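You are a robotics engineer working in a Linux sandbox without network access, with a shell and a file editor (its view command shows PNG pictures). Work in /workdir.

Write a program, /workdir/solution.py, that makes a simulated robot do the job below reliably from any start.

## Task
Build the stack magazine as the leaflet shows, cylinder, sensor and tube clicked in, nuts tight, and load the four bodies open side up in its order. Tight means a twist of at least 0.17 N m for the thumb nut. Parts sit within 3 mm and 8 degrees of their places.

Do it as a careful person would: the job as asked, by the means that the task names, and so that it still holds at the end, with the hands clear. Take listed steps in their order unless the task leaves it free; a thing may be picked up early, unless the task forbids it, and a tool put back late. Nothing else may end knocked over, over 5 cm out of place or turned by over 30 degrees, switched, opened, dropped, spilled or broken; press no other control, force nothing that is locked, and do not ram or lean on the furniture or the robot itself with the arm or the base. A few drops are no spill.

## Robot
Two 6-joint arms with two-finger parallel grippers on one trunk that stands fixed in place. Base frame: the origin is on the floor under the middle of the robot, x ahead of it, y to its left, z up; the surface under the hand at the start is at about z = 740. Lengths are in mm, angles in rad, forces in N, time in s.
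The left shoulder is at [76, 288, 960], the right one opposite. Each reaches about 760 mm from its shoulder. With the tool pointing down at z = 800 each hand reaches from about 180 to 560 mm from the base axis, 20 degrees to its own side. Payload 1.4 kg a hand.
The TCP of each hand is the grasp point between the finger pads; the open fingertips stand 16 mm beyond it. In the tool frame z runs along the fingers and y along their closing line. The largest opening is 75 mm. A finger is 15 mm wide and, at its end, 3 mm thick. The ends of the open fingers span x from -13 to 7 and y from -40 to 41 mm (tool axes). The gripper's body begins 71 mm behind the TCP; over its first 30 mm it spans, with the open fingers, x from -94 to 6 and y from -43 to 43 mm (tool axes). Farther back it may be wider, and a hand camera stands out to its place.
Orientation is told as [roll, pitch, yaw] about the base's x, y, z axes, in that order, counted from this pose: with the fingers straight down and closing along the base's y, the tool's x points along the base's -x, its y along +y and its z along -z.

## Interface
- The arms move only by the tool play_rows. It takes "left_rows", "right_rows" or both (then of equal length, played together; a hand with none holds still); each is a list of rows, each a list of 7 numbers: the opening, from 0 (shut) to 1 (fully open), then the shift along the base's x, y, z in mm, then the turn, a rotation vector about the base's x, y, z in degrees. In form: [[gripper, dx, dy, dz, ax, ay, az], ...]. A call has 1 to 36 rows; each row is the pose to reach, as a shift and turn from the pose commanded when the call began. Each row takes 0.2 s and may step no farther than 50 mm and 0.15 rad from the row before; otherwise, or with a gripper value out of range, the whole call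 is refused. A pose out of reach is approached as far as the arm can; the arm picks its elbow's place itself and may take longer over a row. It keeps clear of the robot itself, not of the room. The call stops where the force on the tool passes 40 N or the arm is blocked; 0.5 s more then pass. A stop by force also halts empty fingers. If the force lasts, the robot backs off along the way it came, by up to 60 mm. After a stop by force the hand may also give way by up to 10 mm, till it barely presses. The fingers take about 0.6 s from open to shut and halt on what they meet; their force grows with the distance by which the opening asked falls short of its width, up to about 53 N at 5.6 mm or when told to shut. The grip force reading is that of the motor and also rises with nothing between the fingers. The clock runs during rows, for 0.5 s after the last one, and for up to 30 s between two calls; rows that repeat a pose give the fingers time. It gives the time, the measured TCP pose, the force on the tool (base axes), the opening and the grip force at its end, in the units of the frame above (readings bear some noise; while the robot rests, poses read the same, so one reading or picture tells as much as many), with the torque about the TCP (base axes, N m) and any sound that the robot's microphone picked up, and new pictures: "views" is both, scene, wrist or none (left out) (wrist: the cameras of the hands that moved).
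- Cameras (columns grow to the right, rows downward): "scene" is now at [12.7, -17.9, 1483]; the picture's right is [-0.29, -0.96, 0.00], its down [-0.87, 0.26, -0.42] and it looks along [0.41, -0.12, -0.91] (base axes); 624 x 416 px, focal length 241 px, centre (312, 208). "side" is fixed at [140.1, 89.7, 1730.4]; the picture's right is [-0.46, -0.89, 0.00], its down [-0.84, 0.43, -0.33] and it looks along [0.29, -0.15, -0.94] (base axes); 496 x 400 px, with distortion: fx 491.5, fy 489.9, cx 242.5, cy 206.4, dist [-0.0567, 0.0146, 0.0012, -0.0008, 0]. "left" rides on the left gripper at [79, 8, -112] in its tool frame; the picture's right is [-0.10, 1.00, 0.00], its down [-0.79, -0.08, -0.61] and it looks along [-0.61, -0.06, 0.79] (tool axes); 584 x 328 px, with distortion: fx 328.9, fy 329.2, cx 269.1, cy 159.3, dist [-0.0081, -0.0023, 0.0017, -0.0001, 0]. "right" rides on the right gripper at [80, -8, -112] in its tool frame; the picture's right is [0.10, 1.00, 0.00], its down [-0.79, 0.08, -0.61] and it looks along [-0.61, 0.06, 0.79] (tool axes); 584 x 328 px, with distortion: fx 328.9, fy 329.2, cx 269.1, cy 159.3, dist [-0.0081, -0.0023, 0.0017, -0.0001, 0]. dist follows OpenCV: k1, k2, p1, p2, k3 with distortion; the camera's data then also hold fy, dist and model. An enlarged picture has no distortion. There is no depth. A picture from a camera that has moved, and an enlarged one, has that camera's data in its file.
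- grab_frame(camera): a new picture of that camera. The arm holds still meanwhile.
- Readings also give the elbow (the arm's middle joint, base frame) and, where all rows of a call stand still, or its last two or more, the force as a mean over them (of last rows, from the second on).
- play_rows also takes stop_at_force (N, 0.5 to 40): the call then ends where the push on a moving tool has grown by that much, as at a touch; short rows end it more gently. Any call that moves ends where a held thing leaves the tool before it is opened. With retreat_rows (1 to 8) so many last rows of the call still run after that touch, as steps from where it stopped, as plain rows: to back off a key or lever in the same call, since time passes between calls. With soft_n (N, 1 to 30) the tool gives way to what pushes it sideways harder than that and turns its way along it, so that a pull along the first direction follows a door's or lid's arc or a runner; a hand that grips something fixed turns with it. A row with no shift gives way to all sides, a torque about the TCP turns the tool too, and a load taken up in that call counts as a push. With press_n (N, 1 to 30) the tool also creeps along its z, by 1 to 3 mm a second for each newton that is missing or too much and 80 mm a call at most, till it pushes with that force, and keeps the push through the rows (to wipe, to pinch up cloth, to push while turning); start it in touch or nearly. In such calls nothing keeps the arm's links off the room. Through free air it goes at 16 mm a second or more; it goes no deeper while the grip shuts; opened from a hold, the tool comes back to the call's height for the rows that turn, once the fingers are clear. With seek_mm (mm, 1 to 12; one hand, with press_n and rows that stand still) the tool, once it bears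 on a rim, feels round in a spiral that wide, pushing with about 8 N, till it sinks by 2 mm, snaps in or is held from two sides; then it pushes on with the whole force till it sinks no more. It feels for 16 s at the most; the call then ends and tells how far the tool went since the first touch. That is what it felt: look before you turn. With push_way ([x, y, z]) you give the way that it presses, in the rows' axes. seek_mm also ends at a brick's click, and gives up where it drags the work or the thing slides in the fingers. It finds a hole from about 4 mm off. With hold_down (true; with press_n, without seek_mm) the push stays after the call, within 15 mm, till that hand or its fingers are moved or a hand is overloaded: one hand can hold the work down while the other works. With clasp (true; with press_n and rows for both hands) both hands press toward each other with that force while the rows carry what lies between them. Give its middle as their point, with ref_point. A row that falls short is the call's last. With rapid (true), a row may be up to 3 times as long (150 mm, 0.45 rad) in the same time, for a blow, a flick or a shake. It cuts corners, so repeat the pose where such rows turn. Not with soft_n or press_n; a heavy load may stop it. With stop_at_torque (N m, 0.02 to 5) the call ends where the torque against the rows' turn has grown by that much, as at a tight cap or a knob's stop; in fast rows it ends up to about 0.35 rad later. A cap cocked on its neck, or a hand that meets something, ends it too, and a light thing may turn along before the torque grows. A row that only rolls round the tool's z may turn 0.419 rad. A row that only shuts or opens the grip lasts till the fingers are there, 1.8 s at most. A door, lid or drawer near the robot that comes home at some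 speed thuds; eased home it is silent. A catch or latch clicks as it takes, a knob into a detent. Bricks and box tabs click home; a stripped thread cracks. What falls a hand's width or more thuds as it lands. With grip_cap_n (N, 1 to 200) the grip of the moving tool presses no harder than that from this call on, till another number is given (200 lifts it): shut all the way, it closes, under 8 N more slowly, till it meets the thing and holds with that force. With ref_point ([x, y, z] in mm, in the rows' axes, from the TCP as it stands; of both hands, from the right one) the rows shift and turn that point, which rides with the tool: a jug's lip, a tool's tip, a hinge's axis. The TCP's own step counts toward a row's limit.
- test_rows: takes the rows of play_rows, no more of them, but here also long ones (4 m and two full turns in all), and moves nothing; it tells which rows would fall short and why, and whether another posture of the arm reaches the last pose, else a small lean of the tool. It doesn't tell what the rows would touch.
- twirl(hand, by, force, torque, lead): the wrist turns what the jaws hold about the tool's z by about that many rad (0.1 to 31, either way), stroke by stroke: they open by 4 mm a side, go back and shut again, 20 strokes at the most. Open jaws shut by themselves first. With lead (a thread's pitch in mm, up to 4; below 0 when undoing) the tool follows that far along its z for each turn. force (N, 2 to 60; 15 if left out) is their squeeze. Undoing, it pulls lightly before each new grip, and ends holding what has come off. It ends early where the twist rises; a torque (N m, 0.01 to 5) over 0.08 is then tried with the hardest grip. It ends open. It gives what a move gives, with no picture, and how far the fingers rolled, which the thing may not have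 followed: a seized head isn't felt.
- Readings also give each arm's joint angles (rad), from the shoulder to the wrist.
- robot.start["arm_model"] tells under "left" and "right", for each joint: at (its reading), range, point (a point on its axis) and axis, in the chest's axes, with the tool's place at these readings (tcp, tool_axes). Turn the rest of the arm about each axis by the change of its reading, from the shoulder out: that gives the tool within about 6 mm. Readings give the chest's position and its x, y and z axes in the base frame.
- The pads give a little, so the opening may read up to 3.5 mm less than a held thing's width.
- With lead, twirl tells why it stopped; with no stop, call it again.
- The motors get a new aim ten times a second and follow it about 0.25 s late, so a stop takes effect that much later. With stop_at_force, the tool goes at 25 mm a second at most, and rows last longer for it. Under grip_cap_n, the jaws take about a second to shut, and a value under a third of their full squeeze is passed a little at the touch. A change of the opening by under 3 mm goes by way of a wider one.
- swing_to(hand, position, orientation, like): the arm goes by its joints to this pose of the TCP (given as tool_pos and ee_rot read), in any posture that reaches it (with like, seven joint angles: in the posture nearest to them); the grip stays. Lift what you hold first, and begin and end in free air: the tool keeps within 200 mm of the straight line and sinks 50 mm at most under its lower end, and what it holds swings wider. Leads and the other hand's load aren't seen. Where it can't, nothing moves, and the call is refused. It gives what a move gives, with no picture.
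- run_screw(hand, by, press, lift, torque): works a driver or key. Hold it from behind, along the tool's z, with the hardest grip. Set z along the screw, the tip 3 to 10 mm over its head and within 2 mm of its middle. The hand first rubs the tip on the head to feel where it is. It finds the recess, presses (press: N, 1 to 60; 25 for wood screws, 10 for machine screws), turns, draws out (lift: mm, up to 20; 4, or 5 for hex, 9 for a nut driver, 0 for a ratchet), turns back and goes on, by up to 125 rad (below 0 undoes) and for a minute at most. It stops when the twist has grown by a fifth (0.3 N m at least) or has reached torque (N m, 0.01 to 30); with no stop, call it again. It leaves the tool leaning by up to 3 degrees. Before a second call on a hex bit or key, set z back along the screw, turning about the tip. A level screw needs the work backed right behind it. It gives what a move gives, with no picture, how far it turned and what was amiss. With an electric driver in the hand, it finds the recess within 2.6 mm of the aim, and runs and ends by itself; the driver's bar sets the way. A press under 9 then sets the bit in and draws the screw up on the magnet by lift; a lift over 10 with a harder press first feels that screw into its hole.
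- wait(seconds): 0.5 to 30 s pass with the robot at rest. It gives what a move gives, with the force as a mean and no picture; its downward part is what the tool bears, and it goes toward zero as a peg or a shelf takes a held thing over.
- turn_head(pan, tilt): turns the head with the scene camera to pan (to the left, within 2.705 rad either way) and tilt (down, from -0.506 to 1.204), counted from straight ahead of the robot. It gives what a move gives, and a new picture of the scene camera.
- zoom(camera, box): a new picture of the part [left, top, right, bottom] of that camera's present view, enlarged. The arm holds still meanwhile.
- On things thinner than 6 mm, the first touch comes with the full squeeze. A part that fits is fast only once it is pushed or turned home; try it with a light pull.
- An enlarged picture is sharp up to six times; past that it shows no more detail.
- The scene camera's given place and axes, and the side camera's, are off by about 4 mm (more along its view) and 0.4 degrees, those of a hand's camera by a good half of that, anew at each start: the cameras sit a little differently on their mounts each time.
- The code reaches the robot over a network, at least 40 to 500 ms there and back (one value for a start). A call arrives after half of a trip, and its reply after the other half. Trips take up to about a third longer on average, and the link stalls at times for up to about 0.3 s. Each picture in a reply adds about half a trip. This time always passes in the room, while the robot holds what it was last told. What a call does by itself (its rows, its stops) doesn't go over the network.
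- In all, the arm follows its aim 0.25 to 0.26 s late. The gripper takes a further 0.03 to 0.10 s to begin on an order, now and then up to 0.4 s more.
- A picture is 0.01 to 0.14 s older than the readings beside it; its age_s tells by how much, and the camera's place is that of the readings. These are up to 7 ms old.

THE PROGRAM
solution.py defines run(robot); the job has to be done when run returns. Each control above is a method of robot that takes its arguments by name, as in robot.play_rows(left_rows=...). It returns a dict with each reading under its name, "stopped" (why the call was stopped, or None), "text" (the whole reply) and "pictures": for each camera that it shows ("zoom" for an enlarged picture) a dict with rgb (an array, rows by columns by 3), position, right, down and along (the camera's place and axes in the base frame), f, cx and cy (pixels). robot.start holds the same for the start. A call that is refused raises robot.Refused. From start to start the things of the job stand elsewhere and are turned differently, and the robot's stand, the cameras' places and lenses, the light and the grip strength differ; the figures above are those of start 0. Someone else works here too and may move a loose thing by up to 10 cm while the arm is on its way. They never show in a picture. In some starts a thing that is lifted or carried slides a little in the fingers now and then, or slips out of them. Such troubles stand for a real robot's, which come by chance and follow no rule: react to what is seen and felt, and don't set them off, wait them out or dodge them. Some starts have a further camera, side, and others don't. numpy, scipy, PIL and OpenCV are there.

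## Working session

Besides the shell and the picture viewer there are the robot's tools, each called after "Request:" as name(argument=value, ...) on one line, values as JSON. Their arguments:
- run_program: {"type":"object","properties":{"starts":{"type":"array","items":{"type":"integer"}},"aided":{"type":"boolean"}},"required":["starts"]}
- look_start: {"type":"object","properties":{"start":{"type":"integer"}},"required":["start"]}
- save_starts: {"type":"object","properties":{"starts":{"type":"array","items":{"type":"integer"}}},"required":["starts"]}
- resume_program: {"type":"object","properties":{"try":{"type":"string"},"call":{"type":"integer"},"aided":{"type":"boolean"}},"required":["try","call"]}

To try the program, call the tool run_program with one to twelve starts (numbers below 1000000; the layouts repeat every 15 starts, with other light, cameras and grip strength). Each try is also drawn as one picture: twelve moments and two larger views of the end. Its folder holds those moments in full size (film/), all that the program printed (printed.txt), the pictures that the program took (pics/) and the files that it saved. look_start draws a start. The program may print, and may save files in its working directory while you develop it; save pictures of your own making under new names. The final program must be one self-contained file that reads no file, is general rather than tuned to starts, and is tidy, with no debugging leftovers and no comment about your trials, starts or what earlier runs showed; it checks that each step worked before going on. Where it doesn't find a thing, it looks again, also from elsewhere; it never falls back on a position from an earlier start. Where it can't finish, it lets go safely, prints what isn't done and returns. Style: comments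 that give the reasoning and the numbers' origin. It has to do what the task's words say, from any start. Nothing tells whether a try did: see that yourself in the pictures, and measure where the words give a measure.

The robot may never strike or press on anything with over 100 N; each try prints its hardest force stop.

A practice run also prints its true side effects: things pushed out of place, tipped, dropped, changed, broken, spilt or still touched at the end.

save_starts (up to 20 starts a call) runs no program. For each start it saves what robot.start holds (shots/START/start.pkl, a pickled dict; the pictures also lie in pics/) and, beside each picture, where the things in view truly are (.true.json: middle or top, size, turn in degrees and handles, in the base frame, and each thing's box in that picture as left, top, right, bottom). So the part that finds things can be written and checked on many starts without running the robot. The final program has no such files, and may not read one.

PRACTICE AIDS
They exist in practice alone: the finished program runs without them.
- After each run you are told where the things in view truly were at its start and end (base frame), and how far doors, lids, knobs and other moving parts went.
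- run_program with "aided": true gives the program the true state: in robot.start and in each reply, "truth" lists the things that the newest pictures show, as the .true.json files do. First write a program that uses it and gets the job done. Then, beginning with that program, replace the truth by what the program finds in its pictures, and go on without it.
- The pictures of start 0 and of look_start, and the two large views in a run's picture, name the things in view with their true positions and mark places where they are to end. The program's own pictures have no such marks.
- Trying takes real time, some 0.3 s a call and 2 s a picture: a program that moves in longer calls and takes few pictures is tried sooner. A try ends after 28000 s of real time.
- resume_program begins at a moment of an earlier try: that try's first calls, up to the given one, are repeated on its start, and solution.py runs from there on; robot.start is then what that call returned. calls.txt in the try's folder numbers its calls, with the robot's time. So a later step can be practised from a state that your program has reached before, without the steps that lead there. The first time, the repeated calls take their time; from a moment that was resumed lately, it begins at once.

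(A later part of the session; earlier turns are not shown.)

```bash
cd /workdir; cat src/40_vision.py
```

```text
# ---------------------------------------------------------------------------
# Vision: fit a shape's edges to a picture.
# ---------------------------------------------------------------------------

class View:
    """A picture with its lens, and the camera's place as the robot reads it."""

    def __init__(self, picture):
        self.rgb = np.asarray(picture["rgb"], np.float32)
        self.size = np.array(self.rgb.shape[1::-1])
        self.f = np.array([picture["f"], picture.get("fy", picture["f"])], float)
        self.centre = np.array([picture["cx"], picture["cy"]]) - 0.5  # pixel 0 spans 0 to 1
        self.dist = np.array(picture.get("dist", np.zeros(5)), float)
        axes = np.c_[picture["right"], picture["down"], picture["along"]]
        self.pose = pose(picture["position"], Rotation.from_matrix(axes).as_matrix())

    def project(self, points):
        """Pixels of points that are given in the camera's frame."""
        xy = points[..., :2] / np.maximum(points[..., 2:], 1.0)
        if self.dist.any():
            k1, k2, p1, p2, _ = self.dist
            x, y = xy[..., 0], xy[..., 1]
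            r2 = np.minimum(x * x + y * y, 2.0)  # the polynomial folds back far outside the picture
            gain = 1 + r2 * (k1 + k2 * r2)
            xy = np.stack([x * gain + 2 * p1 * x * y + p2 * (r2 + 2 * x * x),
                           y * gain + 2 * p2 * x * y + p1 * (r2 + 2 * y * y)], -1)
        return xy * self.f + self.centre

    def inside(self, pixels, margin=0.0):
        return ((pixels >= margin) & (pixels <= self.size - 1 - margin)).all(-1)

    def sample(self, pixels):
        pixels = pixels.astype(np.float32)
        return cv2.remap(self.rgb, pixels[..., 0], pixels[..., 1], cv2.INTER_LINEAR,
                         borderMode=cv2.BORDER_REPLICATE)


class Probes:
    """The edge points of a shape that a view should show, and what lies to either side of each."""

    def __init__(self, view, shape, place, others=(), reach=0.0):
        self.view = view
        local, tangents = shape.edges(inv(place)[:3, 3])
        points = apply(place, local)
        pixels = view.project(points)
        index = np.flatnonzero(view.inside(pixels, 3) & (points[:, 2] > 30))
        points, pixels, tangents = points[index], pixels[index], tangents[index] @ place[:3, :3].T
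        along = view.project(points + 0.1 * tangents) - pixels
        scale = view.f[0] / points[:, 2]  # pixels to the mm
        stretch = np.linalg.norm(along, axis=1) / (0.1 * scale)
        normals = unit(along)[:, ::-1] * [1, -1]
        # Rays 1.2 pixels (0.25 mm at least) to either side tell which materials meet at the edge.
        aside = np.c_[normals, np.zeros(len(index))] * np.maximum(0.25, 1.2 / scale)[:, None]
        rays = unit(np.concatenate([points, points - aside, points + aside]))
        depth, faces, stuff = (a.reshape(3, len(index), *a.shape[1:])
                               for a in cast([(shape, place), *others], rays))
        distance = np.linalg.norm(points, axis=1)
        keep = (depth[0] > distance - 0.3) & (stretch > 0.3)
        keep &= (depth[1:] > distance - 4 - 3 / scale).all(0)
        same = stuff[1] == stuff[2]
        crease = same & ((faces[1] * faces[2]).sum(1) < 0.8) & ~np.isin(stuff[1], (TABLE, BLACK, FINGER))
        contrast = PALETTE[stuff[2]] - PALETTE[stuff[1]]
        strength = np.linalg.norm(contrast, axis=1)
        signed = strength > np.where((stuff[1:] == METAL).any(0), 0.7, 0.25)
        dim = np.isin(stuff[1:], (BLACK, FINGER)).all(0)
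        # Creases are rounded and metal has highlights, so outlines of known contrast count most.
        # Where a wall meets a floor, its shadow smears the edge.
        weight = np.where(signed, 1.0, np.where(same, 0.25, 0.35))
        corner = ~same & (depth[1:] < distance + 1.5 + 3 / scale).all(0)
        weight *= np.where(corner & ((faces[1] * faces[2]).sum(1) < 0.8), 0.4, 1.0)
        if shape.clear:
            covered = shape.solids[0].hit(inv(place)[:3, 3], rays @ place[:3, :3])[0].reshape(3, -1) < np.inf
            keep &= (covered[1] != covered[2]) & same
            signed, weight = np.ones_like(keep), np.ones(len(keep))
            contrast = np.outer(np.where(covered[2], 1, -1), (-1, 0, 1))
        else:
            keep &= (~same | crease) & ~dim
        if others:
            # The outline of a thing in front (a finger, mostly) would be taken for the edge.
            wide = np.c_[normals, np.zeros(len(index))] * np.maximum(0.8, min(reach, 6) / scale)[:, None]
            front = cast(others, unit(np.concatenate([points - wide, points + wide])))[0]
            keep &= front.reshape(2, -1).min(0) > distance - 8
        self.index, self.local = index[keep], local[index[keep]]
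        self.pixels, self.normals, self.scale = pixels[keep], normals[keep], scale[keep]
        # A clear wall makes light ground darker and dark ground lighter, but both a little bluer.
        self.signed, self.contrast = signed[keep], unit(contrast[keep]) * (4 if shape.clear else 1)
        self.sides = stuff[1:, keep]
        self.weight = (weight * np.minimum(1.0, stretch))[keep]

    def __len__(self):
        return len(self.index)

    def respond(self, reach, blur=1.0):
        """The edge's strength (grey levels a pixel) at each whole offset along the normals."""
        pad = int(3 * blur + 1)
        offsets = np.arange(-reach - pad, reach + pad + 1.0)
        pixels = self.pixels[:, None] + offsets[:, None] * self.normals[:, None]
        along = (self.normals[:, ::-1] * [1, -1])[:, None]
        profile = sum(self.view.sample(pixels + k * along) for k in (-1.2, 0, 1.2)) / 3
        slope = ndimage.gaussian_filter1d(profile, blur, axis=1, order=1)[:, pad:-pad]
        size = np.linalg.norm(slope, axis=2)
        expected = np.einsum("nkc,nc->nk", slope, self.contrast)
        return np.where(self.signed[:, None], np.clip(expected, 0, size), size)

    def scan(self, reach):
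        """Finds each probe's candidate edges, to a fraction of a pixel."""
        s = self.respond(reach)
        left, mid, right = s[:, :-2], s[:, 1:-1], s[:, 2:]
        peak = (mid > left) & (mid >= right) & (mid > 2.5)  # about three times the grain
        fraction = 0.5 * (left - right) / np.minimum(left - 2 * mid + right, -1e-6)
        self.offsets = np.arange(1.0 - reach, reach) + np.where(peak, fraction, 0)
        self.peaks = np.where(peak, mid, 0)

    def misses(self, pixels, width):
        """How far the best edge lies from these pixels along the normals, and its strength."""
        gaps = self.offsets - ((pixels - self.pixels) * self.normals).sum(1)[:, None]
        best = (self.peaks ** 0.7 * np.exp(-0.5 * (gaps / np.reshape(width, (-1, 1))) ** 2)).argmax(1)
        rows = np.arange(len(best))
        return gaps[rows, best], self.peaks[rows, best]

    def slopes(self, place):
        """How each probe moves along its normal with a small step of the shape in its own frame."""
        points = apply(place, self.local)
        n = self.normals * self.view.f
        push = np.c_[n, -(n * points[:, :2]).sum(1) / points[:, 2]] / points[:, 2:]
        push = push @ place[:3, :3]
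        return np.c_[push, np.cross(self.local, push)]


def best_shift(view, probes, reach):
    """The shift in the picture, up to reach pixels, that lays the probes on the most edges."""
    stride = max(1.5, reach / 22)
    smooth = cv2.GaussianBlur(view.rgb, (0, 0), 0.8 * stride)
    slope = np.stack([cv2.Sobel(smooth, -1, 1, 0), cv2.Sobel(smooth, -1, 0, 1)], -1) * stride / 8
    steps = np.arange(-round(reach / stride), round(reach / stride) + 1) * stride
    shifts = np.stack(np.meshgrid(steps, steps), -1).reshape(-1, 2)
    score = np.zeros(len(shifts))
    chosen = np.arange(0, len(probes), max(1, len(probes) // 250))
    for k in chosen:
        at = np.rint(probes.pixels[k] + shifts).astype(int)
        seen = view.inside(at)
        across = slope[at[seen, 1], at[seen, 0]] @ probes.normals[k]
        s = across @ probes.contrast[k] if probes.signed[k] else np.linalg.norm(across, axis=1)
        score[seen] += probes.weight[k] * np.tanh(s / 20)  # a strong edge counts no more than a fair one
    return shifts[score.argmax()], score.max() / probes.weight[chosen].sum()


class Fit:
    """A shape's pose in the camera's frame, fitted to views that share the camera's place.

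    guess and cov are the prior: a pose, and the covariance of a small step in the shape's frame.
    others(place) lists what else is in sight. support is the share of the edges that was found.
    """

    def __init__(self, views, shape, guess, cov, others=lambda place: (), start=None):
        self.views, self.shape, self.guess, self.others = views, shape, guess, others
        self.prior = np.linalg.inv(cov)
        self.place = guess if start is None else start
        self.information, self.support, self.length = np.zeros((6, 6)), 0.0, 0.0

    def solve(self, slopes, gaps, weights):
        offset = pose_step(inv(self.guess) @ self.place)
        self.information = slopes.T @ (slopes * weights[:, None])
        step = np.linalg.solve(self.information + self.prior,
                               slopes.T @ (gaps * weights) - self.prior @ offset)
        self.place = self.place @ step_pose(step)

    def search(self, reach):
        """Moves the shape as far as reach pixels across the first view, to its best match."""
        view = self.views[0]
        probes = Probes(view, self.shape, self.place, self.others(self.place))
        if len(probes) >= 8:
            shift, _ = best_shift(view, probes, reach)
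            for _ in range(2):
                moved = view.project(apply(self.place, probes.local)) - probes.pixels
                self.solve(probes.slopes(self.place), ((shift - moved) * probes.normals).sum(1),
                           np.full(len(probes), 4.0 / len(probes)))
        return self

    def refine(self, widths):
        """Draws the shape onto the edges that lie within each of these widths (mm) in turn."""
        for width in widths:
            sets = [Probes(v, self.shape, self.place, self.others(self.place), 4) for v in self.views]
            self.probes = sets = [p for p in sets if len(p)]
            if sum(map(len, sets)) < 8:
                self.support = self.length = 0.0
                break
            for p in sets:
                p.scan(int(min(40, 2.5 * width * np.median(p.scale) + 3)))
            for _ in range(3):
                slopes, gaps, weights, found = [], [], [], []
                for p in sets:
                    pixels = p.view.project(apply(self.place, p.local))
                    band = np.maximum(width * p.scale, 0.8)
                    gap, strength = p.misses(pixels, band)
                    trust = strength / (strength + 6) / (1 + (gap / (0.7 * band)) ** 2) ** 2
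                    # An edge is good to about 0.3 pixels, the model to 0.15 mm.
                    variance = 0.3 ** 2 + (max(0.15, 0.3 * width) * p.scale) ** 2
                    slopes.append(p.slopes(self.place))
                    gaps.append(gap)
                    weights.append(p.weight * trust / variance / 6)  # neighbours share their errors
                    found.append((strength > 0) & (np.abs(gap) < np.maximum(0.6 * p.scale, 1.0)))
                self.solve(*map(np.concatenate, (slopes, gaps, weights)))
            counts = np.concatenate([p.weight ** 2 for p in sets])
            self.support = float(counts @ np.concatenate(found) / counts.sum())
            self.length = float(counts @ np.concatenate(found) * self.shape.spacing / len(sets))
        return self

    @property
    def cov(self):
        return np.linalg.inv(self.information + self.prior)
```

```bash
cd /workdir; cat src/50_arm.py src/60_world.py
```

```text
# ---------------------------------------------------------------------------
# The arm's kinematics. The lengths come from robot.start["arm_model"].
# ---------------------------------------------------------------------------

HANDS = ("left", "right")
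SHOULDERS = {"left": np.array([60.0, 300.0, 960.0]), "right": np.array([60.0, -300.0, 960.0])}
UPPER_ARM, FOREARM, WRIST_LINK, SHOULDER_OUT = 264.0, 252.25, 74.0, 20.0
FOREARM_BEND = 0.2402  # the forearm's line against its joint's zero
WRIST_IN_TOOL = np.array([-44.0, 0.0, -166.3])  # where the last two axes cross
# Swing, shoulder, elbow, pitch, sway, roll. The elbow's lower end is where the arm is stretched.
JOINT_LOW = np.array([-2.5, -1.536, FOREARM_BEND, -1.536, -1.536, -2.059])
JOINT_HIGH = np.array([2.5, 2.059, 3.054, 1.536, 1.536, 2.059])


def posture(hand, tools):
    """Joint angles, points on the joints' axes and those axes, for one tool pose or many."""
    tools = np.asarray(tools)
    x, z = tools[..., :3, 0], tools[..., :3, 2]
    wrist = tools[..., :3, 3] + tools[..., :3, :3] @ WRIST_IN_TOOL
    foot = np.broadcast_to(SHOULDERS[hand], wrist.shape)
    out = unit((wrist - foot) * [1, 1, 0])
    across = np.cross(EZ, out)
    sway = np.arcsin(np.clip((z * across).sum(-1), -1, 1))
    link = unit(z - across * np.sin(sway)[..., None])
    sway_axis = np.cross(across, link)
    roll = np.arctan2((np.cross(sway_axis, x) * z).sum(-1), (sway_axis * x).sum(-1))
    shoulder, pitch_point = foot + SHOULDER_OUT * out, wrist - WRIST_LINK * link
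    far, high = ((pitch_point - shoulder) * out).sum(-1), (pitch_point - shoulder)[..., 2]
    cos = (far ** 2 + high ** 2 - UPPER_ARM ** 2 - FOREARM ** 2) / (2 * UPPER_ARM * FOREARM)
    bend = np.arccos(np.clip(cos, -1, 1))
    lift = np.arctan2(far, high) - np.arctan2(FOREARM * np.sin(bend), UPPER_ARM + FOREARM * np.cos(bend))
    elbow = shoulder + UPPER_ARM * (np.sin(lift)[..., None] * out + np.cos(lift)[..., None] * EZ)
    pitch = wrap(np.arctan2((link * out).sum(-1), link[..., 2]) - lift - bend - FOREARM_BEND)
    angles = np.stack([np.arctan2(out[..., 1], out[..., 0]), lift,
                       bend + FOREARM_BEND - np.maximum(cos - 1, 0), pitch, sway, roll], -1)
    points = np.stack([foot, shoulder, elbow, pitch_point, wrist, wrist], -2)
    axes = np.stack([np.broadcast_to(EZ, out.shape), across, across, across, sway_axis, z], -2)
    return angles, points, axes


def bend(tool, points, axes, turns):
    """The tool's pose after the joints have turned by so much."""
    for point, axis, turn in zip(points[::-1], axes[::-1], turns[::-1]):
        turning = rot(turn * axis)
        tool = pose(point - turning @ point, turning) @ tool
    return tool


# ---------------------------------------------------------------------------
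# The hand, in the tool's frame.
# ---------------------------------------------------------------------------

FULL_OPENING = 75.0
# A finger's cross sections, fitted to its outline in the hand's pictures: z, the x of its far
# edge, and its thickness. The edge on the camera's side is straight.
FINGER_SECTIONS = ((15.4, -4.7, 2.7), (6.7, -13.5, 4.35), (-10.8, -25.5, 7.35),
                   (-47.5, -54.8, 22.7), (-52.0, -75.0, 28.0))
FINGER_EDGE = 5.9


def hand_shape(opening):
    s = Shape(1.5)
    s.box((-104, 3), (-70, 70), (-85, -59), "finger")
    s.points, s.tangents = s.points[:0], s.tangents[:0]  # the palm only hides things
    for way in (-1, 1):
        pad = way * opening / 2
        rings = [np.array([(FINGER_EDGE, pad, z), (x, pad, z), (x, pad + way * thick, z),
                           (FINGER_EDGE, pad + way * thick, z)]) for z, x, thick in FINGER_SECTIONS]
        for lower, upper in zip(rings, rings[1:]):
            s.loft(lower, upper, "finger")
    return s


def hand_points(opening):
    """Points that hem in the hand: on the fingertips, on the fingers' roots, and on the rest."""
    def fingers(heights, spacing):
        points = []
        for z in heights:
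            far = np.interp(-z, (-16, -7, 11, 44, 58), (-7, -15, -28, -60, -104))
            thick = np.interp(-z, (-16, -7, 11, 52), (3, 4.4, 7.4, 28))
            points += itertools.product(np.linspace(far, 7, int((7 - far) / spacing) + 2),
                                        np.outer((-1, 1), (opening / 2, opening / 2 + thick)).flat, [z])
        return np.array(points)

    palm = list(itertools.product(np.linspace(-104, 8, 7), np.linspace(-68, 68, 8), [-58]))
    camera = list(itertools.product((70, 86, 102), (-24, 0, 24), (-102, -130)))
    wrist = [(-44, 0, z) + radius * spokes(EZ, 20) for z, radius in ((-145, 60), (-160, 85), (-230, 85))]
    return fingers(range(16, -12, -3), 4), fingers(range(-17, -53, -7), 8), np.vstack([palm, camera, *wrist])


# ---------------------------------------------------------------------------
# What is known of the room.
# ---------------------------------------------------------------------------

TABLE_Z = 740.0


class Trouble(Exception):
    """A step didn't work. The job looks at the table anew and tries it again."""


class Belief:
    """A Kalman filter over the things' places and the errors of the arms and the head."""

    def __init__(self):
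        self.mean, self.cov = np.zeros(0), np.zeros((0, 0))

    def add(self, deviations):
        """Makes room for further unknowns and gives their numbers."""
        block = len(self.mean) + np.arange(len(deviations))
        self.mean, self.cov = np.pad(self.mean, (0, len(block))), np.pad(self.cov, (0, len(block)))
        self.fade(block, 0, deviations)
        return block

    def fade(self, block, kept, deviations):
        """Keeps that share of what is known of some unknowns, and adds fresh doubt."""
        self.mean[block] *= kept
        self.cov[block] *= kept
        self.cov[:, block] *= kept
        self.cov[block, block] += np.square(deviations)

    def absorb(self, slopes, expected, found, miss):
        """Takes in a fit whose covariance shrank from expected to found. miss() tells how far
        the fit lies from the belief; repeating the step makes up for the large turns."""
        gain = self.cov @ slopes.T @ np.linalg.inv(expected)
        left = miss() - slopes @ gain @ miss()
        for k in range(3):
            self.mean += gain @ (miss() - left * (k > 0))
        self.cov -= gain @ (expected - found) @ gain.T


class Thing:
    """A thing that lies on the table in the attitude rest, or sits at seat in the frame of host."""

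    def __init__(self, belief, name, place):
        self.belief, self.name, self.kind, self.shape = belief, name, KINDS[name], KINDS[name].shape
        self.block = belief.add(np.zeros(3))  # x, y, yaw
        self.host = self.seat = None
        self.lay(place, 10, 10 * DEG)

    def lay(self, place, shift, turn):
        """Notes a new place on the table, good to that shift and turn."""
        self.host = self.seat = None
        self.rest = pose((0, 0, place[2, 3]), place[:3, :3])
        self.belief.fade(self.block, 0, (shift, shift, turn))
        self.belief.mean[self.block[:2]] = place[:2, 3]

    def doubt(self, shift, turn):
        self.belief.fade((self.host or self).block, 1, (shift, shift, turn))

    @property
    def place(self):
        if self.host:
            return self.host.place @ self.seat
        x, y, yaw = self.belief.mean[self.block]
        return flat_pose(x, y, 0, yaw) @ self.rest

    @property
    def corners(self):
        return apply(self.place, self.shape.corners)

    def slopes(self):
        """How the thing moves in the room with each of the belief's unknowns."""
        if self.host:
            return self.host.slopes()
        out = np.zeros((6, len(self.belief.mean)))
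        out[:, self.block] = adjoint(pose((*self.belief.mean[self.block[:2]], 0)))[:, [0, 1, 5]]
        return out


class Relief:
    """A map, in mm squares, of how high things stand. What is free in it can be reached from above."""

    ORIGIN, SIZE = np.array([150, -600]), (800, 1150)
    # Room to spare (beside, beneath) for the fingertips, the fingers' roots and the rest of the hand.
    MARGINS = ((2, 1.5), (6, 4), (14, 8))

    def __init__(self, items):
        self.top = np.full(self.SIZE, TABLE_Z, np.float32)
        hulls = [apply(place, solid.corners) for shape, place in items for solid in shape.solids]
        for corners in sorted(hulls, key=lambda corners: corners[:, 2].max()):
            cells = np.rint(outline_of(corners) - self.ORIGIN).astype(np.int32)
            cv2.fillConvexPoly(self.top, cells[:, ::-1].copy(), float(corners[:, 2].max()))

    def layers(self):
        discs = (cv2.getStructuringElement(cv2.MORPH_ELLIPSE, (2 * side + 1,) * 2) for side, _ in self.MARGINS)
        return [cv2.dilate(self.top, disc) + beneath for disc, (_, beneath) in zip(discs, self.MARGINS)]

    def distances(self):
        return cv2.distanceTransform(np.uint8(self.top <= TABLE_Z), cv2.DIST_L2, 5)

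    def look_up(self, layer, points):
        cells = np.clip(np.rint(points[..., :2] - self.ORIGIN).astype(int), 0, np.subtract(self.SIZE, 1))
        return layer[cells[..., 0], cells[..., 1]]

    def distance(self, points):
        """How far each point lies beside the nearest thing."""
        return self.look_up(self.distances, points)

    def clearance(self, tools, groups):
        """How far the tool could sink from each pose; groups has its points for each margin."""
        room = []
        for layer, points in zip(self.layers, groups):
            if len(points):
                points = apply(tools, points)
                room.append((points[..., 2] - self.look_up(layer, points)).min(-1))
        return np.min(room, 0)
```

```bash
cd /workdir; cat src/70_robot.py src/75_cell.py
```

```text
# ---------------------------------------------------------------------------
# The robot: cameras that measure, and arms that go where the belief says they truly are.
# ---------------------------------------------------------------------------

class Camera:
    """A camera whose true place differs from its reading by unknowns of the belief."""

    def __init__(self, cell, name):
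        self.cell, self.name, self.belief = cell, name, cell.belief
        self.view = View(cell.robot.start["pictures"][name])  # the newest whole picture

    def frame(self):
        self.view = View(self.cell.robot.grab_frame(camera=self.name)["pictures"][self.name])
        return self.view

    def close_up(self, points, margin):
        """An enlarged picture of these points in the camera's frame, and margin mm round them."""
        pixels = self.view.project(points) + 0.5
        size = self.view.size
        span = np.ptp(pixels, axis=0) + 2 * margin * self.view.f / points[:, 2].mean()
        span = size * np.clip((span / size).max(), 1 / 6, 1)  # past six times there is no more detail
        corner = np.clip((pixels.min(0) + pixels.max(0) - span) / 2, 0, size - span)
        box = [float(v) for v in (*corner, *(corner + span))]
        return View(self.cell.robot.zoom(camera=self.name, box=box)["pictures"]["zoom"])

    def fit(self, views, thing, loose=spread(0.15, 0.1 * DEG)):
        """Fits a thing where the belief expects it; loose is how far it may be off besides."""
        eye, eye_slopes = self.eye(views[0])
        guess = inv(eye) @ thing.place
        slopes = adjoint(inv(thing.place)) @ (thing.slopes() - eye_slopes)
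        cov = slopes @ self.belief.cov @ slopes.T + loose
        others = self.cell.items(without=thing, near=(eye[:3, 3], thing))
        others = [(shape, inv(thing.place) @ place) for shape, place in others]
        fit = Fit(views, thing.shape, guess, cov,
                  lambda place: [(shape, place @ p) for shape, p in others] + self.own_items())
        fit.slopes, fit.expected, fit.thing = slopes, cov, thing
        doubt = 3 * np.sqrt(np.linalg.eigvalsh(cov[:3, :3]).max()) + 2
        fit.search(doubt * views[0].f[0] / max(guess[2, 3], 60))
        return fit.refine([width for width in (4, 2.5, 1.5, 0.8, 0.4) if width < max(2, doubt / 3)])

    def believe(self, fit):
        def miss():
            return pose_step(inv(fit.thing.place) @ self.eye(fit.views[0])[0] @ fit.place)

        self.belief.absorb(fit.slopes, fit.expected, fit.cov, miss)


class Head(Camera):
    def __init__(self, cell):
        super().__init__(cell, "scene")
        self.block = self.belief.add((4, 4, 7, 0.4 * DEG, 0.4 * DEG, 0.4 * DEG))  # as the task tells

    def eye(self, view):
        """The camera's true pose, and how it moves in the room with each unknown."""
        eye = view.pose @ step_pose(self.belief.mean[self.block])
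        slopes = np.zeros((6, len(self.belief.mean)))
        slopes[:, self.block] = adjoint(eye)
        return eye, slopes

    def own_items(self):
        return []


class Arm(Camera):
    """An arm with its hand and camera.

    Its readings miss the truth by up to 6 degrees. A zero error and a slight gain error in each
    joint and a shift of its foot explain that but for a rest of about 0.8 mm and 0.15 degrees,
    which is new after each move (backlash, mostly) and four times as large while it presses.
    """

    MIDDLE = np.array([0, 0.6, 1.4, 1.0, 0, 0])  # a usual posture, from which the gain errors count
    REST = np.array([0.8, 0.8, 0.6, 0.15 * DEG, 0.15 * DEG, 0.15 * DEG])

    def __init__(self, cell, hand):
        super().__init__(cell, hand)
        self.zeros, self.gains, self.foot, self.rest = map(
            self.belief.add, ([2 * DEG] * 6, [0.008] * 6, [8.0] * 3, self.REST))
        self.take(cell.robot.start)
        start, model = cell.robot.start, cell.robot.start["arm_model"][hand]
        tool = (pose(start["chest position"], np.transpose(start["chest axes"]))
                @ pose(model["tcp"], np.transpose(model["tool_axes"])))
        self.given_mount = self.mount = step_pose(pose_step(inv(tool) @ self.view.pose))
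        self.opening = FULL_OPENING  # as ordered
        self.held = None  # the thing in the fingers
        self.taken = self.grip = None  # its pose in the tool's frame: as taken, and as last seen
        self.clicked = False

    def take(self, reply):
        self.reply = reply
        axes = Rotation.from_euler("xyz", reply[self.name + "_ee_rot"]).as_matrix() @ DOWN
        self.reading = pose(reply[self.name + "_tool_pos"], axes)
        self.width = reply[self.name + "_gripper_width"]

    def true(self, reading):
        angles, points, axes = posture(self.name, reading)
        mean = self.belief.mean
        tool = bend(reading, points, axes, mean[self.zeros] + mean[self.gains] * (angles - self.MIDDLE))
        return shifted(tool, mean[self.foot]) @ step_pose(mean[self.rest])

    def reading_for(self, tool):
        reading = tool
        for _ in range(4):
            reading = reading @ inv(self.true(reading)) @ tool
        return reading

    @property
    def tool(self):
        return self.true(self.reading)

    def eye(self, view):
        """The camera's true pose, and how it moves in the room with each unknown."""
        reading = view.pose @ inv(self.given_mount)
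        tool = self.true(reading)
        angles = posture(self.name, reading)[0]
        _, points, axes = posture(self.name, shifted(tool, -self.belief.mean[self.foot]))
        slopes = np.zeros((6, len(self.belief.mean)))
        slopes[:, self.zeros] = np.c_[np.cross(points + self.belief.mean[self.foot], axes), axes].T
        slopes[:, self.gains] = slopes[:, self.zeros] * (angles - self.MIDDLE)
        slopes[:3, self.foot] = np.eye(3)
        slopes[:, self.rest] = adjoint(tool)
        return tool @ self.mount, slopes

    def own_items(self, held=True):
        items = [(cached_hand(round(self.width)), inv(self.mount))]
        if held and self.held:
            items.append((self.held.shape, inv(self.mount) @ self.grip))
        return items

    def find_fingers(self):
        """Measures where the camera sits on the hand, by the outline of the open fingers."""
        cov = adjoint(self.given_mount) @ spread((2, 2, 3), 0.25 * DEG) @ adjoint(self.given_mount).T
        fit = Fit([self.view], hand_shape(FULL_OPENING), inv(self.given_mount), cov)
        fit.search(20).refine([2, 1, 0.6, 0.4])
        if fit.support > 0.65:
            self.mount = inv(fit.place)
        return fit.support > 0.65

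    def look_at_held(self, views, doubt=1.0):
        """Measures how the held thing lies in the fingers. The pads centre it and square it."""
        cov = spread(np.multiply((1, 0.3, 1), doubt), np.multiply((0.5, 1.5, 0.5), doubt * DEG))
        cov = adjoint(inv(self.taken)) @ cov @ adjoint(inv(self.taken)).T
        fit = Fit(views, self.held.shape, inv(self.mount) @ self.taken, cov, lambda _: self.own_items(False))
        return fit.search((2 + 2 * doubt) * views[0].f[0] / 140).refine([1.5, 0.8, 0.4, 0.25])

    def slack(self, tools):
        """How far (rad) the tightest joint is from its end; below zero the pose is out of reach."""
        tools = np.array(tools)
        tools[..., :3, 3] -= self.belief.mean[self.foot]
        angles = posture(self.name, tools)[0]
        bent = angles[..., 2] - FOREARM_BEND
        angles = angles - self.belief.mean[self.zeros]
        room = np.minimum(angles - JOINT_LOW, JOINT_HIGH - angles).min(-1)
        # The last of the stretching gains little reach, so it counts less.
        return np.minimum(room, 0.4 * np.minimum(bent, angles[..., 2] - FOREARM_BEND))

    def call(self, control, **arguments):
        reply = getattr(self.cell.robot, control)(**arguments)
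        for arm in self.cell.arms:
            arm.take(reply)
        self.belief.fade(self.rest, 0, self.REST)
        self.clicked |= "snap" in reply.get("heard", "")
        if self.name in reply.get("pictures", {}):
            self.view = View(reply["pictures"][self.name])
            self.reading = self.view.pose @ inv(self.given_mount)  # steadier than the tool's own reading
        return reply

    def play(self, steps, **options):
        """Plays rows, each a shift and a rotation vector."""
        rows = [[float(v) for v in (self.opening / FULL_OPENING, *step[:3], *step[3:] / DEG)] for step in steps]
        return self.call("play_rows", **{self.name + "_rows": rows}, **options)

    def play_poses(self, readings, origin, **options):
        """Goes from the reading origin through the others."""
        reply = self.play([row_to(origin, reading) for reading in readings], **options)
        if reply["stopped"] or norm((self.reading - readings[-1])[:3, 3]) > 20:
            raise Trouble(f"the {self.name} arm was held up ({reply['stopped'] or 'short of its goal'})")

    def follow(self, path, pace=30.0, look=False, **options):
        """Moves along true poses at up to pace mm a row, easing in and out."""
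        path = [self.reading] + [self.reading_for(tool) for tool in path]
        steps = [pose_step(inv(a) @ b) for a, b in zip(path, path[1:])]
        # Rows may turn by 0.15 rad, so 0.1 rad counts as much as 30 mm.
        marks = np.cumsum([0] + [max(norm(s[:3]), 300 * norm(s[3:]), 1e-3) for s in steps])
        count = int(np.ceil(marks[-1] / pace)) + 2 * (marks[-1] > 10)
        speeds = np.minimum(np.minimum(np.arange(count) + 1, count - np.arange(count)), 3)
        poses = []
        for mark in np.cumsum(speeds) / speeds.sum() * marks[-1]:
            k = min(np.searchsorted(marks, mark), len(steps))
            poses.append(between(path[k - 1], path[k], (mark - marks[k - 1]) / (marks[k] - marks[k - 1])))
        origin = path[0]
        while poses:
            batch, poses = poses[:28], poses[28:]  # under half a turn in one call
            if poses or not look:
                self.play_poses(batch, origin, **options)
            else:  # one more row lets it come to rest for the picture
                self.play_poses(batch + batch[-1:], origin, views="wrist", **options)
            origin = batch[-1]

    def settle(self, tool):
        """Comes down on a pose from 9 mm above it, and takes a picture.

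        A joint sticks till its aim is about 2 mm off at the tool. A shrinking circle leaves every
        joint in the middle of that band, so the arm ends within about 0.4 mm of its usual miss.
        """
        heights = np.r_[5, np.linspace(9, 7, 8), 5.5, 4, 2.5, 1.3, 0.4, 0]
        radii = np.r_[1.5, np.linspace(3, 0, 8), np.zeros(6)]
        way = radii[:, None] * np.resize(spokes(EZ, 5), (len(radii), 3)) + np.outer(heights, EZ)
        self.play_poses([self.reading_for(shifted(tool, step)) for step in way], self.reading, views="wrist")

    def press(self, force, seconds):
        """Pushes straight down and takes a picture."""
        way = unit((self.reading_for(shifted(self.tool, -5 * EZ)) - self.reading)[:3, 3])
        self.play(np.zeros((round(seconds / 0.2), 6)), press_n=force, push_way=way.tolist(), views="wrist")
        self.belief.fade(self.rest, 0, 4 * self.REST)

    def open(self, opening, **options):
        self.opening = min(opening, FULL_OPENING)
        return self.play(np.zeros((2, 6)), **options)

    def raised(self, tool, height, least=0.04):
        """The pose that much higher, drawn back toward the shoulder if the reach is too short."""
        tool = shifted(tool, height * EZ)
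        back = unit((SHOULDERS[self.name] - tool[:3, 3]) * [1, 1, 0])
        options = [shifted(tool, back * k) for k in range(0, 200, 5)]
        slack = self.slack(options)
        return options[np.argmax(slack >= min(least, slack.max()))]

    def vantage(self, point, roll, height):
        """A pose above a point, or as near to that as the arm gets, with the hand rolled so far."""
        out = unit((point - SHOULDERS[self.name]) * [1, 1, 0])
        axes = rot(np.arctan2(out[1], out[0]) * EZ) @ rot(-15 * DEG * EY) @ rot(roll * EZ) @ DOWN
        return self.raised(pose(point - 10 * out, axes), height, 0.15)

    def sweep(self, a, b):
        """Poses from a to b with all joints turning evenly, so that each of them is in reach."""
        a, b = self.reading_for(a), self.reading_for(b)
        angles, points, axes = posture(self.name, a)
        turns = posture(self.name, b)[0] - angles
        shares = np.linspace(0, 1, int(np.abs(turns).max() / 0.06) + 2)
        return [self.true(bend(a, points, axes, share * turns)) for share in shares[:-1]] + [self.true(b)]

    def travel(self, goal, **options):
        """Goes up, across and down to goal, by the lowest way that is well clear of everything."""
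        relief = self.cell.relief(without=self.held)
        points = np.vstack(cached_points(round(max(self.opening, self.width))))
        if self.held:
            points = np.r_[points, apply(self.grip, self.held.shape.corners)]
        groups = ((), (), points)
        ends = self.tool, goal
        lifts = [np.clip(8 - relief.clearance(end, groups), 0, 250) for end in ends]
        tops = [end[2, 3] + lift for end, lift in zip(ends, lifts)]
        for level in range(int(min(tops)), 1100, 15):
            a, b = (self.raised(end, max(top, level) - end[2, 3]) for end, top in zip(ends, tops))
            across = self.sweep(a, b)
            if relief.clearance(across, groups).min() > 3:
                return self.follow(across + [goal], **options)
        raise Trouble(f"the {self.name} arm finds no free way")


def row_to(origin, goal):
    return np.r_[goal[:3, 3] - origin[:3, 3], rotvec(goal @ inv(origin))]


@functools.lru_cache(None)
def cached_hand(opening):
    return hand_shape(opening)


@functools.lru_cache(None)
def cached_points(opening):
    return hand_points(opening)


class Cell:
    """The robot and all that it knows of its table."""

    def __init__(self, robot):
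        self.robot, self.belief = robot, Belief()
        self.head = Head(self)
        self.arms = [Arm(self, hand) for hand in HANDS]
        self.things, self.seats = [], []
        self.base = self.table_front = self.wall = None
        self.fixtures = []  # shapes and poses of what must not be touched

    def loose(self, name=None):
        """The parts (of that name) that are still to be fitted."""
        return [t for t in self.things if t is not self.base and not t.host and name in (None, t.name)]

    def items(self, without=None, near=None):
        """Shapes and poses of the things that aren't held; with near = (eye, thing), only of
        those that may hide that thing or show right behind it."""
        held = [arm.held for arm in self.arms]
        things = [t for t in self.things if t is not without and t not in held]
        if near:
            eye, target = near[0], near[1].place[:3, 3]
            line = target + np.outer(np.linspace(-0.1, 0.2, 7), eye - target)
            things = [t for t in things if np.linalg.norm((line - t.place[:3, 3])[:, :2], axis=1).min()
                      < t.kind.radius + near[1].kind.radius + 10]
        return [(t.shape, t.place) for t in things]

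    def relief(self, without=None):
        return Relief(self.items(without) + self.fixtures)
```

```bash
cd /workdir; cat src/80_plan.py
```

```text
# ---------------------------------------------------------------------------
# Planning: which hand takes a part, how, and by way of which spot on the table.
# ---------------------------------------------------------------------------

PAD = np.array([-1.0, 0.0, 10.0])  # the point of the pads that takes hold, 6 mm from their end
ROOM_TO_TAKE, ROOM_TO_LEAVE = 14.0, 8.0  # how much wider than the part the fingers stand
LEAST_SLACK = 0.05  # rad
STOP_COST = 3.0  # setting a part down on the way counts as much as leaning by 40 degrees twice


class Grips:
    """Ways to hold a part: the tool's poses in the part's frame, each with a width and a cost.

    The hand may lean about its closing line, which is what gives it the reach for far things, and
    take hold a little higher to clear what is beneath. up is the upward direction in the part's
    frame where it is taken; where it is left upright, the hand leans by lean at most.
    """

    def __init__(self, holds, up=EZ, lean=55 * DEG, rises=(0, 1.5, 3, 4.5)):
        tools, widths, costs = [], [], []
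        for (point, axis, width, cost), way, angle in itertools.product(holds, (1, -1), range(-55, 56, 5)):
            y = way * axis
            z = rot(angle * DEG * y) @ -EZ
            if abs(angle) * DEG > lean or up @ z > -np.cos(56 * DEG) or abs(up @ y) > 0.2:
                continue
            axes = np.c_[np.cross(y, z), y, z]
            for rise in rises:
                tools.append(pose(point + rise * unit(up + EZ) - axes @ PAD, axes))
                widths.append(width)
                costs.append(cost + rise / 10)
        self.tools, self.widths, self.costs = np.reshape(tools, (-1, 4, 4)), np.array(widths), np.array(costs)

    def rate(self, arm, places, hover, relief=None, room=0.0):
        """The cost of each grip at each of the part's places: infinite if out of reach or blocked."""
        tools = np.asarray(places)[..., None, :, :] @ self.tools
        slack = np.minimum(arm.slack(tools), arm.slack(pose(hover * EZ) @ tools) + 0.02)
        lean = np.arccos(np.clip(-tools[..., 2, 2], -1, 1))
        costs = np.where(slack > LEAST_SLACK, (lean / (35 * DEG)) ** 2 + 0.06 / np.maximum(slack, 0.01), np.inf)
        for width in set(self.widths) if relief else ():
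            chosen = np.isfinite(costs) & (self.widths == width)
            if chosen.any():
                clear = relief.clearance(tools[chosen], cached_points(min(width + room, FULL_OPENING))) >= 0
                costs[chosen] += np.where(clear, 0, np.inf)
        return costs


class Move:
    """One hand takes a thing with the tool at hold (in the thing's frame) and leaves it at goal."""

    def __init__(self, arm, thing, hold, width, goal, cost):
        self.arm, self.thing, self.hold, self.width, self.goal, self.cost = arm, thing, hold, width, goal, cost
        self.path = [thing.place, goal]


def cheapest(moves):
    return min(filter(None, moves), key=lambda move: move.cost, default=None)


def alike(thing):
    """The poses that a thing may be said to have, all with the same side up."""
    places = thing.place @ thing.kind.spins
    return places[np.linalg.norm(places[:, 2, :3] - places[0, 2, :3], axis=1) < 0.1]


def plan_move(cell, thing, goal, seat=None):
    """The best move of a thing to goal, which is that seat's place or one on the table; or None."""
    here, there = alike(thing), goal @ thing.kind.spins
    up = here[0, 2, :3]
    grips = Grips(seat.holds, up, seat.lean) if seat else Grips(thing.kind.holds, up)
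    reliefs = cell.relief(), cell.relief(without=thing)
    hover, room = (seat.depth + 15, ROOM_TO_LEAVE) if seat else (35, ROOM_TO_TAKE)
    best = None
    for arm in cell.arms if len(grips.tools) else ():
        take = grips.rate(arm, here, 35, reliefs[0], ROOM_TO_TAKE)
        leave = grips.rate(arm, there, hover, reliefs[1], room)
        costs = take.min(0) + leave.min(0) + grips.costs
        k = costs.argmin()
        if costs[k] < (best.cost if best else np.inf):
            spin = inv(thing.place) @ here[take[:, k].argmin()]
            best = Move(arm, thing, spin @ grips.tools[k], grips.widths[k],
                        there[leave[:, k].argmin()] @ inv(spin), costs[k])
    return best


def free_places(cell, thing, lane):
    """Upright poses on the table, by spot and turn, and how much room each leaves round the thing."""
    spots = itertools.product(np.arange(cell.table_front + 25, 570, 25), np.arange(-420, cell.wall - 100, 30))
    places = np.array([flat_pose(x, y, TABLE_Z, 0) for x, y in spots])[:, None] @ KINDS["nut"].spins
    rim = apply(places, thing.shape.corners[::3].tolist() + [(0, 0, 0)])
    ground = Shape(1000)
    if lane is not None:
        ground.prism(lane, TABLE_Z, TABLE_Z + 1, "table")
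    room = Relief(cell.items(without=thing) + cell.fixtures + [(ground, pose())]).distance(rim).min(-1)
    room[rim[..., 0].min(-1) < cell.table_front + 15] = 0
    return places[room.max(1) > 20], room[room.max(1) > 20]


def plan_stop(cell, thing, goal, seat, lane=None):
    """The best move of a thing to a free spot, from where it is to go on to goal; or None."""
    places, room = free_places(cell, thing, lane)
    here = alike(thing)
    first = Grips(thing.kind.holds, here[0, 2, :3], rises=(1.5, 4.5))
    second = Grips(seat.holds, EZ, seat.lean, rises=(0,))
    legs, relief = np.full((2, *room.shape), np.inf), cell.relief()
    for arm in cell.arms if len(first.tools) else ():
        take = first.rate(arm, here, 35, relief, ROOM_TO_TAKE).min(0) + first.costs
        leave = second.rate(arm, goal @ thing.kind.spins, seat.depth + 15).min(0) + second.costs
        for leg, grips, end in zip(legs, (first, second), (take, leave)):
            if np.isfinite(end).any():
                np.minimum(leg, (grips.rate(arm, places, 35) + end).min(-1), out=leg)
    # Turns that leave the thing the same needn't be the same for both legs.
    legs = legs.reshape(2, len(places), len(thing.kind.spins), -1).min(2)
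    places, room = places[:, :legs.shape[2]], room[:, :legs.shape[2]]
    # Where one stop won't do, the thing comes nearer to the ground that both hands share.
    nearer = 4 * STOP_COST + np.linalg.norm(places[..., :2, 3] - (cell.table_front, 0), axis=-1) / 50
    costs = legs[0] + np.minimum(legs[1], nearer) + np.where(room > 20, (35 / np.maximum(room, 1)) ** 2, np.inf)
    for k in np.argsort(costs, axis=None)[:12]:
        move = np.isfinite(costs.flat[k]) and plan_move(cell, thing, places.reshape(-1, 4, 4)[k])
        if move:
            move.cost = costs.flat[k] + STOP_COST
            return move
    return None


def lane_of(move):
    """The outline of the ground that a thing and the hand's low parts sweep along a move's path."""
    hand = apply(move.hold, np.vstack(cached_points(move.width + ROOM_TO_TAKE)))
    points = apply(move.path, np.r_[move.thing.shape.corners, hand]).reshape(-1, 3)
    return outline_of(points[points[:, 2] < TABLE_Z + 65])


def in_lane(cell, move):
    """The parts that are in the way of that move, the nearest to the robot first."""
    lane, now = lane_of(move), outline_of(move.thing.corners)
    things = [t for t in cell.loose() if t is not move.thing
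              and beside(lane, t.corners) < min(18, beside(now, t.corners) - 1)]
    return sorted(things, key=lambda t: t.place[0, 3])


def plan_aside(cell, move, base_place):
    """A move of one of the parts that are in another move's way."""
    for thing in in_lane(cell, move):
        seat = next(seat for seat in cell.seats if seat.name == thing.name and not seat.part)
        aside = plan_stop(cell, thing, base_place @ seat.pose, seat, lane_of(move))
        if aside:
            return aside
    raise Trouble(f"no hand can get at the {move.thing.name}")


def plan_step(cell, seat):
    """The next move toward filling a seat, and whether it ends there."""
    goal, things = cell.base.place @ seat.pose, cell.loose(seat.name)
    direct = cheapest(plan_move(cell, thing, goal, seat) for thing in things)
    if direct and direct.cost < STOP_COST + 1.5:
        return direct, True
    move = cheapest([direct] + [plan_stop(cell, thing, goal, seat) for thing in things])
    if move:
        return move, move is direct
    # Neighbours are in the way of the grip that would be the best without them.
    wishes = []
    for thing, arm in itertools.product(things, cell.arms):
        here = alike(thing)
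        grips = Grips(thing.kind.holds, here[0, 2, :3])
        relief = Relief([(t.shape, t.place) for t in cell.things if t is thing or t not in cell.loose()] + cell.fixtures)
        costs = grips.rate(arm, here, 35, relief, ROOM_TO_TAKE) + grips.costs
        wishes += [Move(arm, thing, inv(thing.place) @ here[j] @ grips.tools[k], grips.widths[k], thing.place, costs[j, k])
                   for j, k in np.argwhere(np.isfinite(costs))]
    if not wishes:
        raise Trouble(f"the {seat.name} is out of reach")
    return plan_aside(cell, cheapest(wishes), cell.base.place), False


def nut_slack(cell, places):
    """How well the studs can be reached from straight above, with the base at each of these places."""
    rolls = KINDS["nut"].spins @ pose(axes=DOWN)
    slack = [[arm.slack(places[:, None] @ pose((*stud, STUD_TOP + 20)) @ rolls) for arm in cell.arms] for stud in STUDS]
    return np.sort(slack)[..., -10].max(1).min(0)  # over more than half a turn of the hand


def towed(place, post, way):
    """The base's pose after one post has been pulled by way; it swings in behind like a trailer.

    Its friction against turning acts as if it stood on a ring of 35 mm radius.
    """
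    lever = place[:3, :3] @ (*post, 0)
    angle = wrap(np.arctan2(lever[1], lever[0]) - np.arctan2(way[1], way[0]))
    left = 2 * np.arctan(np.tan(angle / 2) * np.exp(-norm(way) * norm(post) / (35 ** 2 + norm(post) ** 2)))
    return shifted(place, lever + way) @ flat_pose(0, 0, 0, left - angle) @ pose((-post[0], -post[1], 0))


def efforts_at(cell, places):
    """What each part costs with the base at each of these places: as it lies now, and set aside."""
    efforts = {}
    for seat in (seat for seat in cell.seats if not seat.part):
        grips = Grips(seat.holds, EZ, seat.lean, rises=(0,))
        goals = (places @ seat.pose)[:, None] @ KINDS[seat.name].spins
        leave = np.array([grips.rate(arm, goals, seat.depth + 15).min(1) + grips.costs for arm in cell.arms])
        for thing in [t for t in cell.loose(seat.name) if t not in efforts][:1]:
            take = np.array([grips.rate(arm, alike(thing), 35).min(0) for arm in cell.arms])
            stop = leave.min((0, 2)) + STOP_COST + 1
            efforts[thing] = np.minimum((take[:, None] + leave).min((0, 2)), stop), stop
    return efforts


def plan_drag(cell):
    """The drag that brings the base to where the job takes the least effort; None if it may stay."""
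    base = cell.base
    post = min(STUDS, key=lambda post: apply(base.place, (*post, 0))[0])
    ways = np.array([(0, 0, 0), *itertools.product(range(-260, 21, 12), range(-300, 301, 15), [0])], float)
    ways = ways[ways @ base.place[:3, :3] @ (*post, 0) >= 0]  # a trailer can't be pushed
    places = np.array([towed(base.place, post, way) for way in ways])
    corners, fixtures = apply(places, base.shape.corners), Relief(cell.fixtures)
    room = np.minimum(corners[..., 0].min(1) - cell.table_front, fixtures.distance(corners).min(1) - 60)
    # Less is asked of the place where it stands than of one to aim at, as a drag ends a little off.
    spare = np.where(ways.any(1), 1, 0)
    good = (room > -20 + 22 * spare) & (nut_slack(cell, places) > 0.08 + 0.05 * spare)
    ways, places = ways[good], places[good]
    efforts = efforts_at(cell, places)
    moves = [Move(None, base, None, 0, base.place, sum(e[0][0] for e in efforts.values()) - 2)] if good[0] else []
    grips = Grips([hold for hold in base.kind.holds if hold[0][:2] == post], rises=(0,))
    relief = Relief([(t.shape, t.place) for t in cell.things if t not in cell.loose()] + cell.fixtures)
    for arm in cell.arms:
        costs = grips.rate(arm, base.place, 35, relief, ROOM_TO_TAKE) + grips.rate(arm, places, 35)
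        for k in np.flatnonzero(np.isfinite(costs.min(1)) & ways.any(1)):
            move = Move(arm, base, grips.tools[costs[k].argmin()], 16, places[k], costs[k].min())
            count = int(norm(ways[k]) / 20) + 1
            move.path = [towed(base.place, post, ways[k] * step / count) for step in range(count + 1)]
            aside = in_lane(cell, move)
            move.cost += norm(ways[k]) / 100 + sum(e[t in aside][k] for t, e in efforts.items())
            room = fixtures.distance(apply(move.path, base.shape.corners)).min(1)
            if room.min() > min(35, room[0] - 3):  # its far corner swings out toward the leaflet
                moves.append(move)
    if not moves or cheapest(moves).cost == np.inf:
        raise Trouble("there is no way to bring the base within reach")
    return cheapest(moves) if cheapest(moves).arm else None
```

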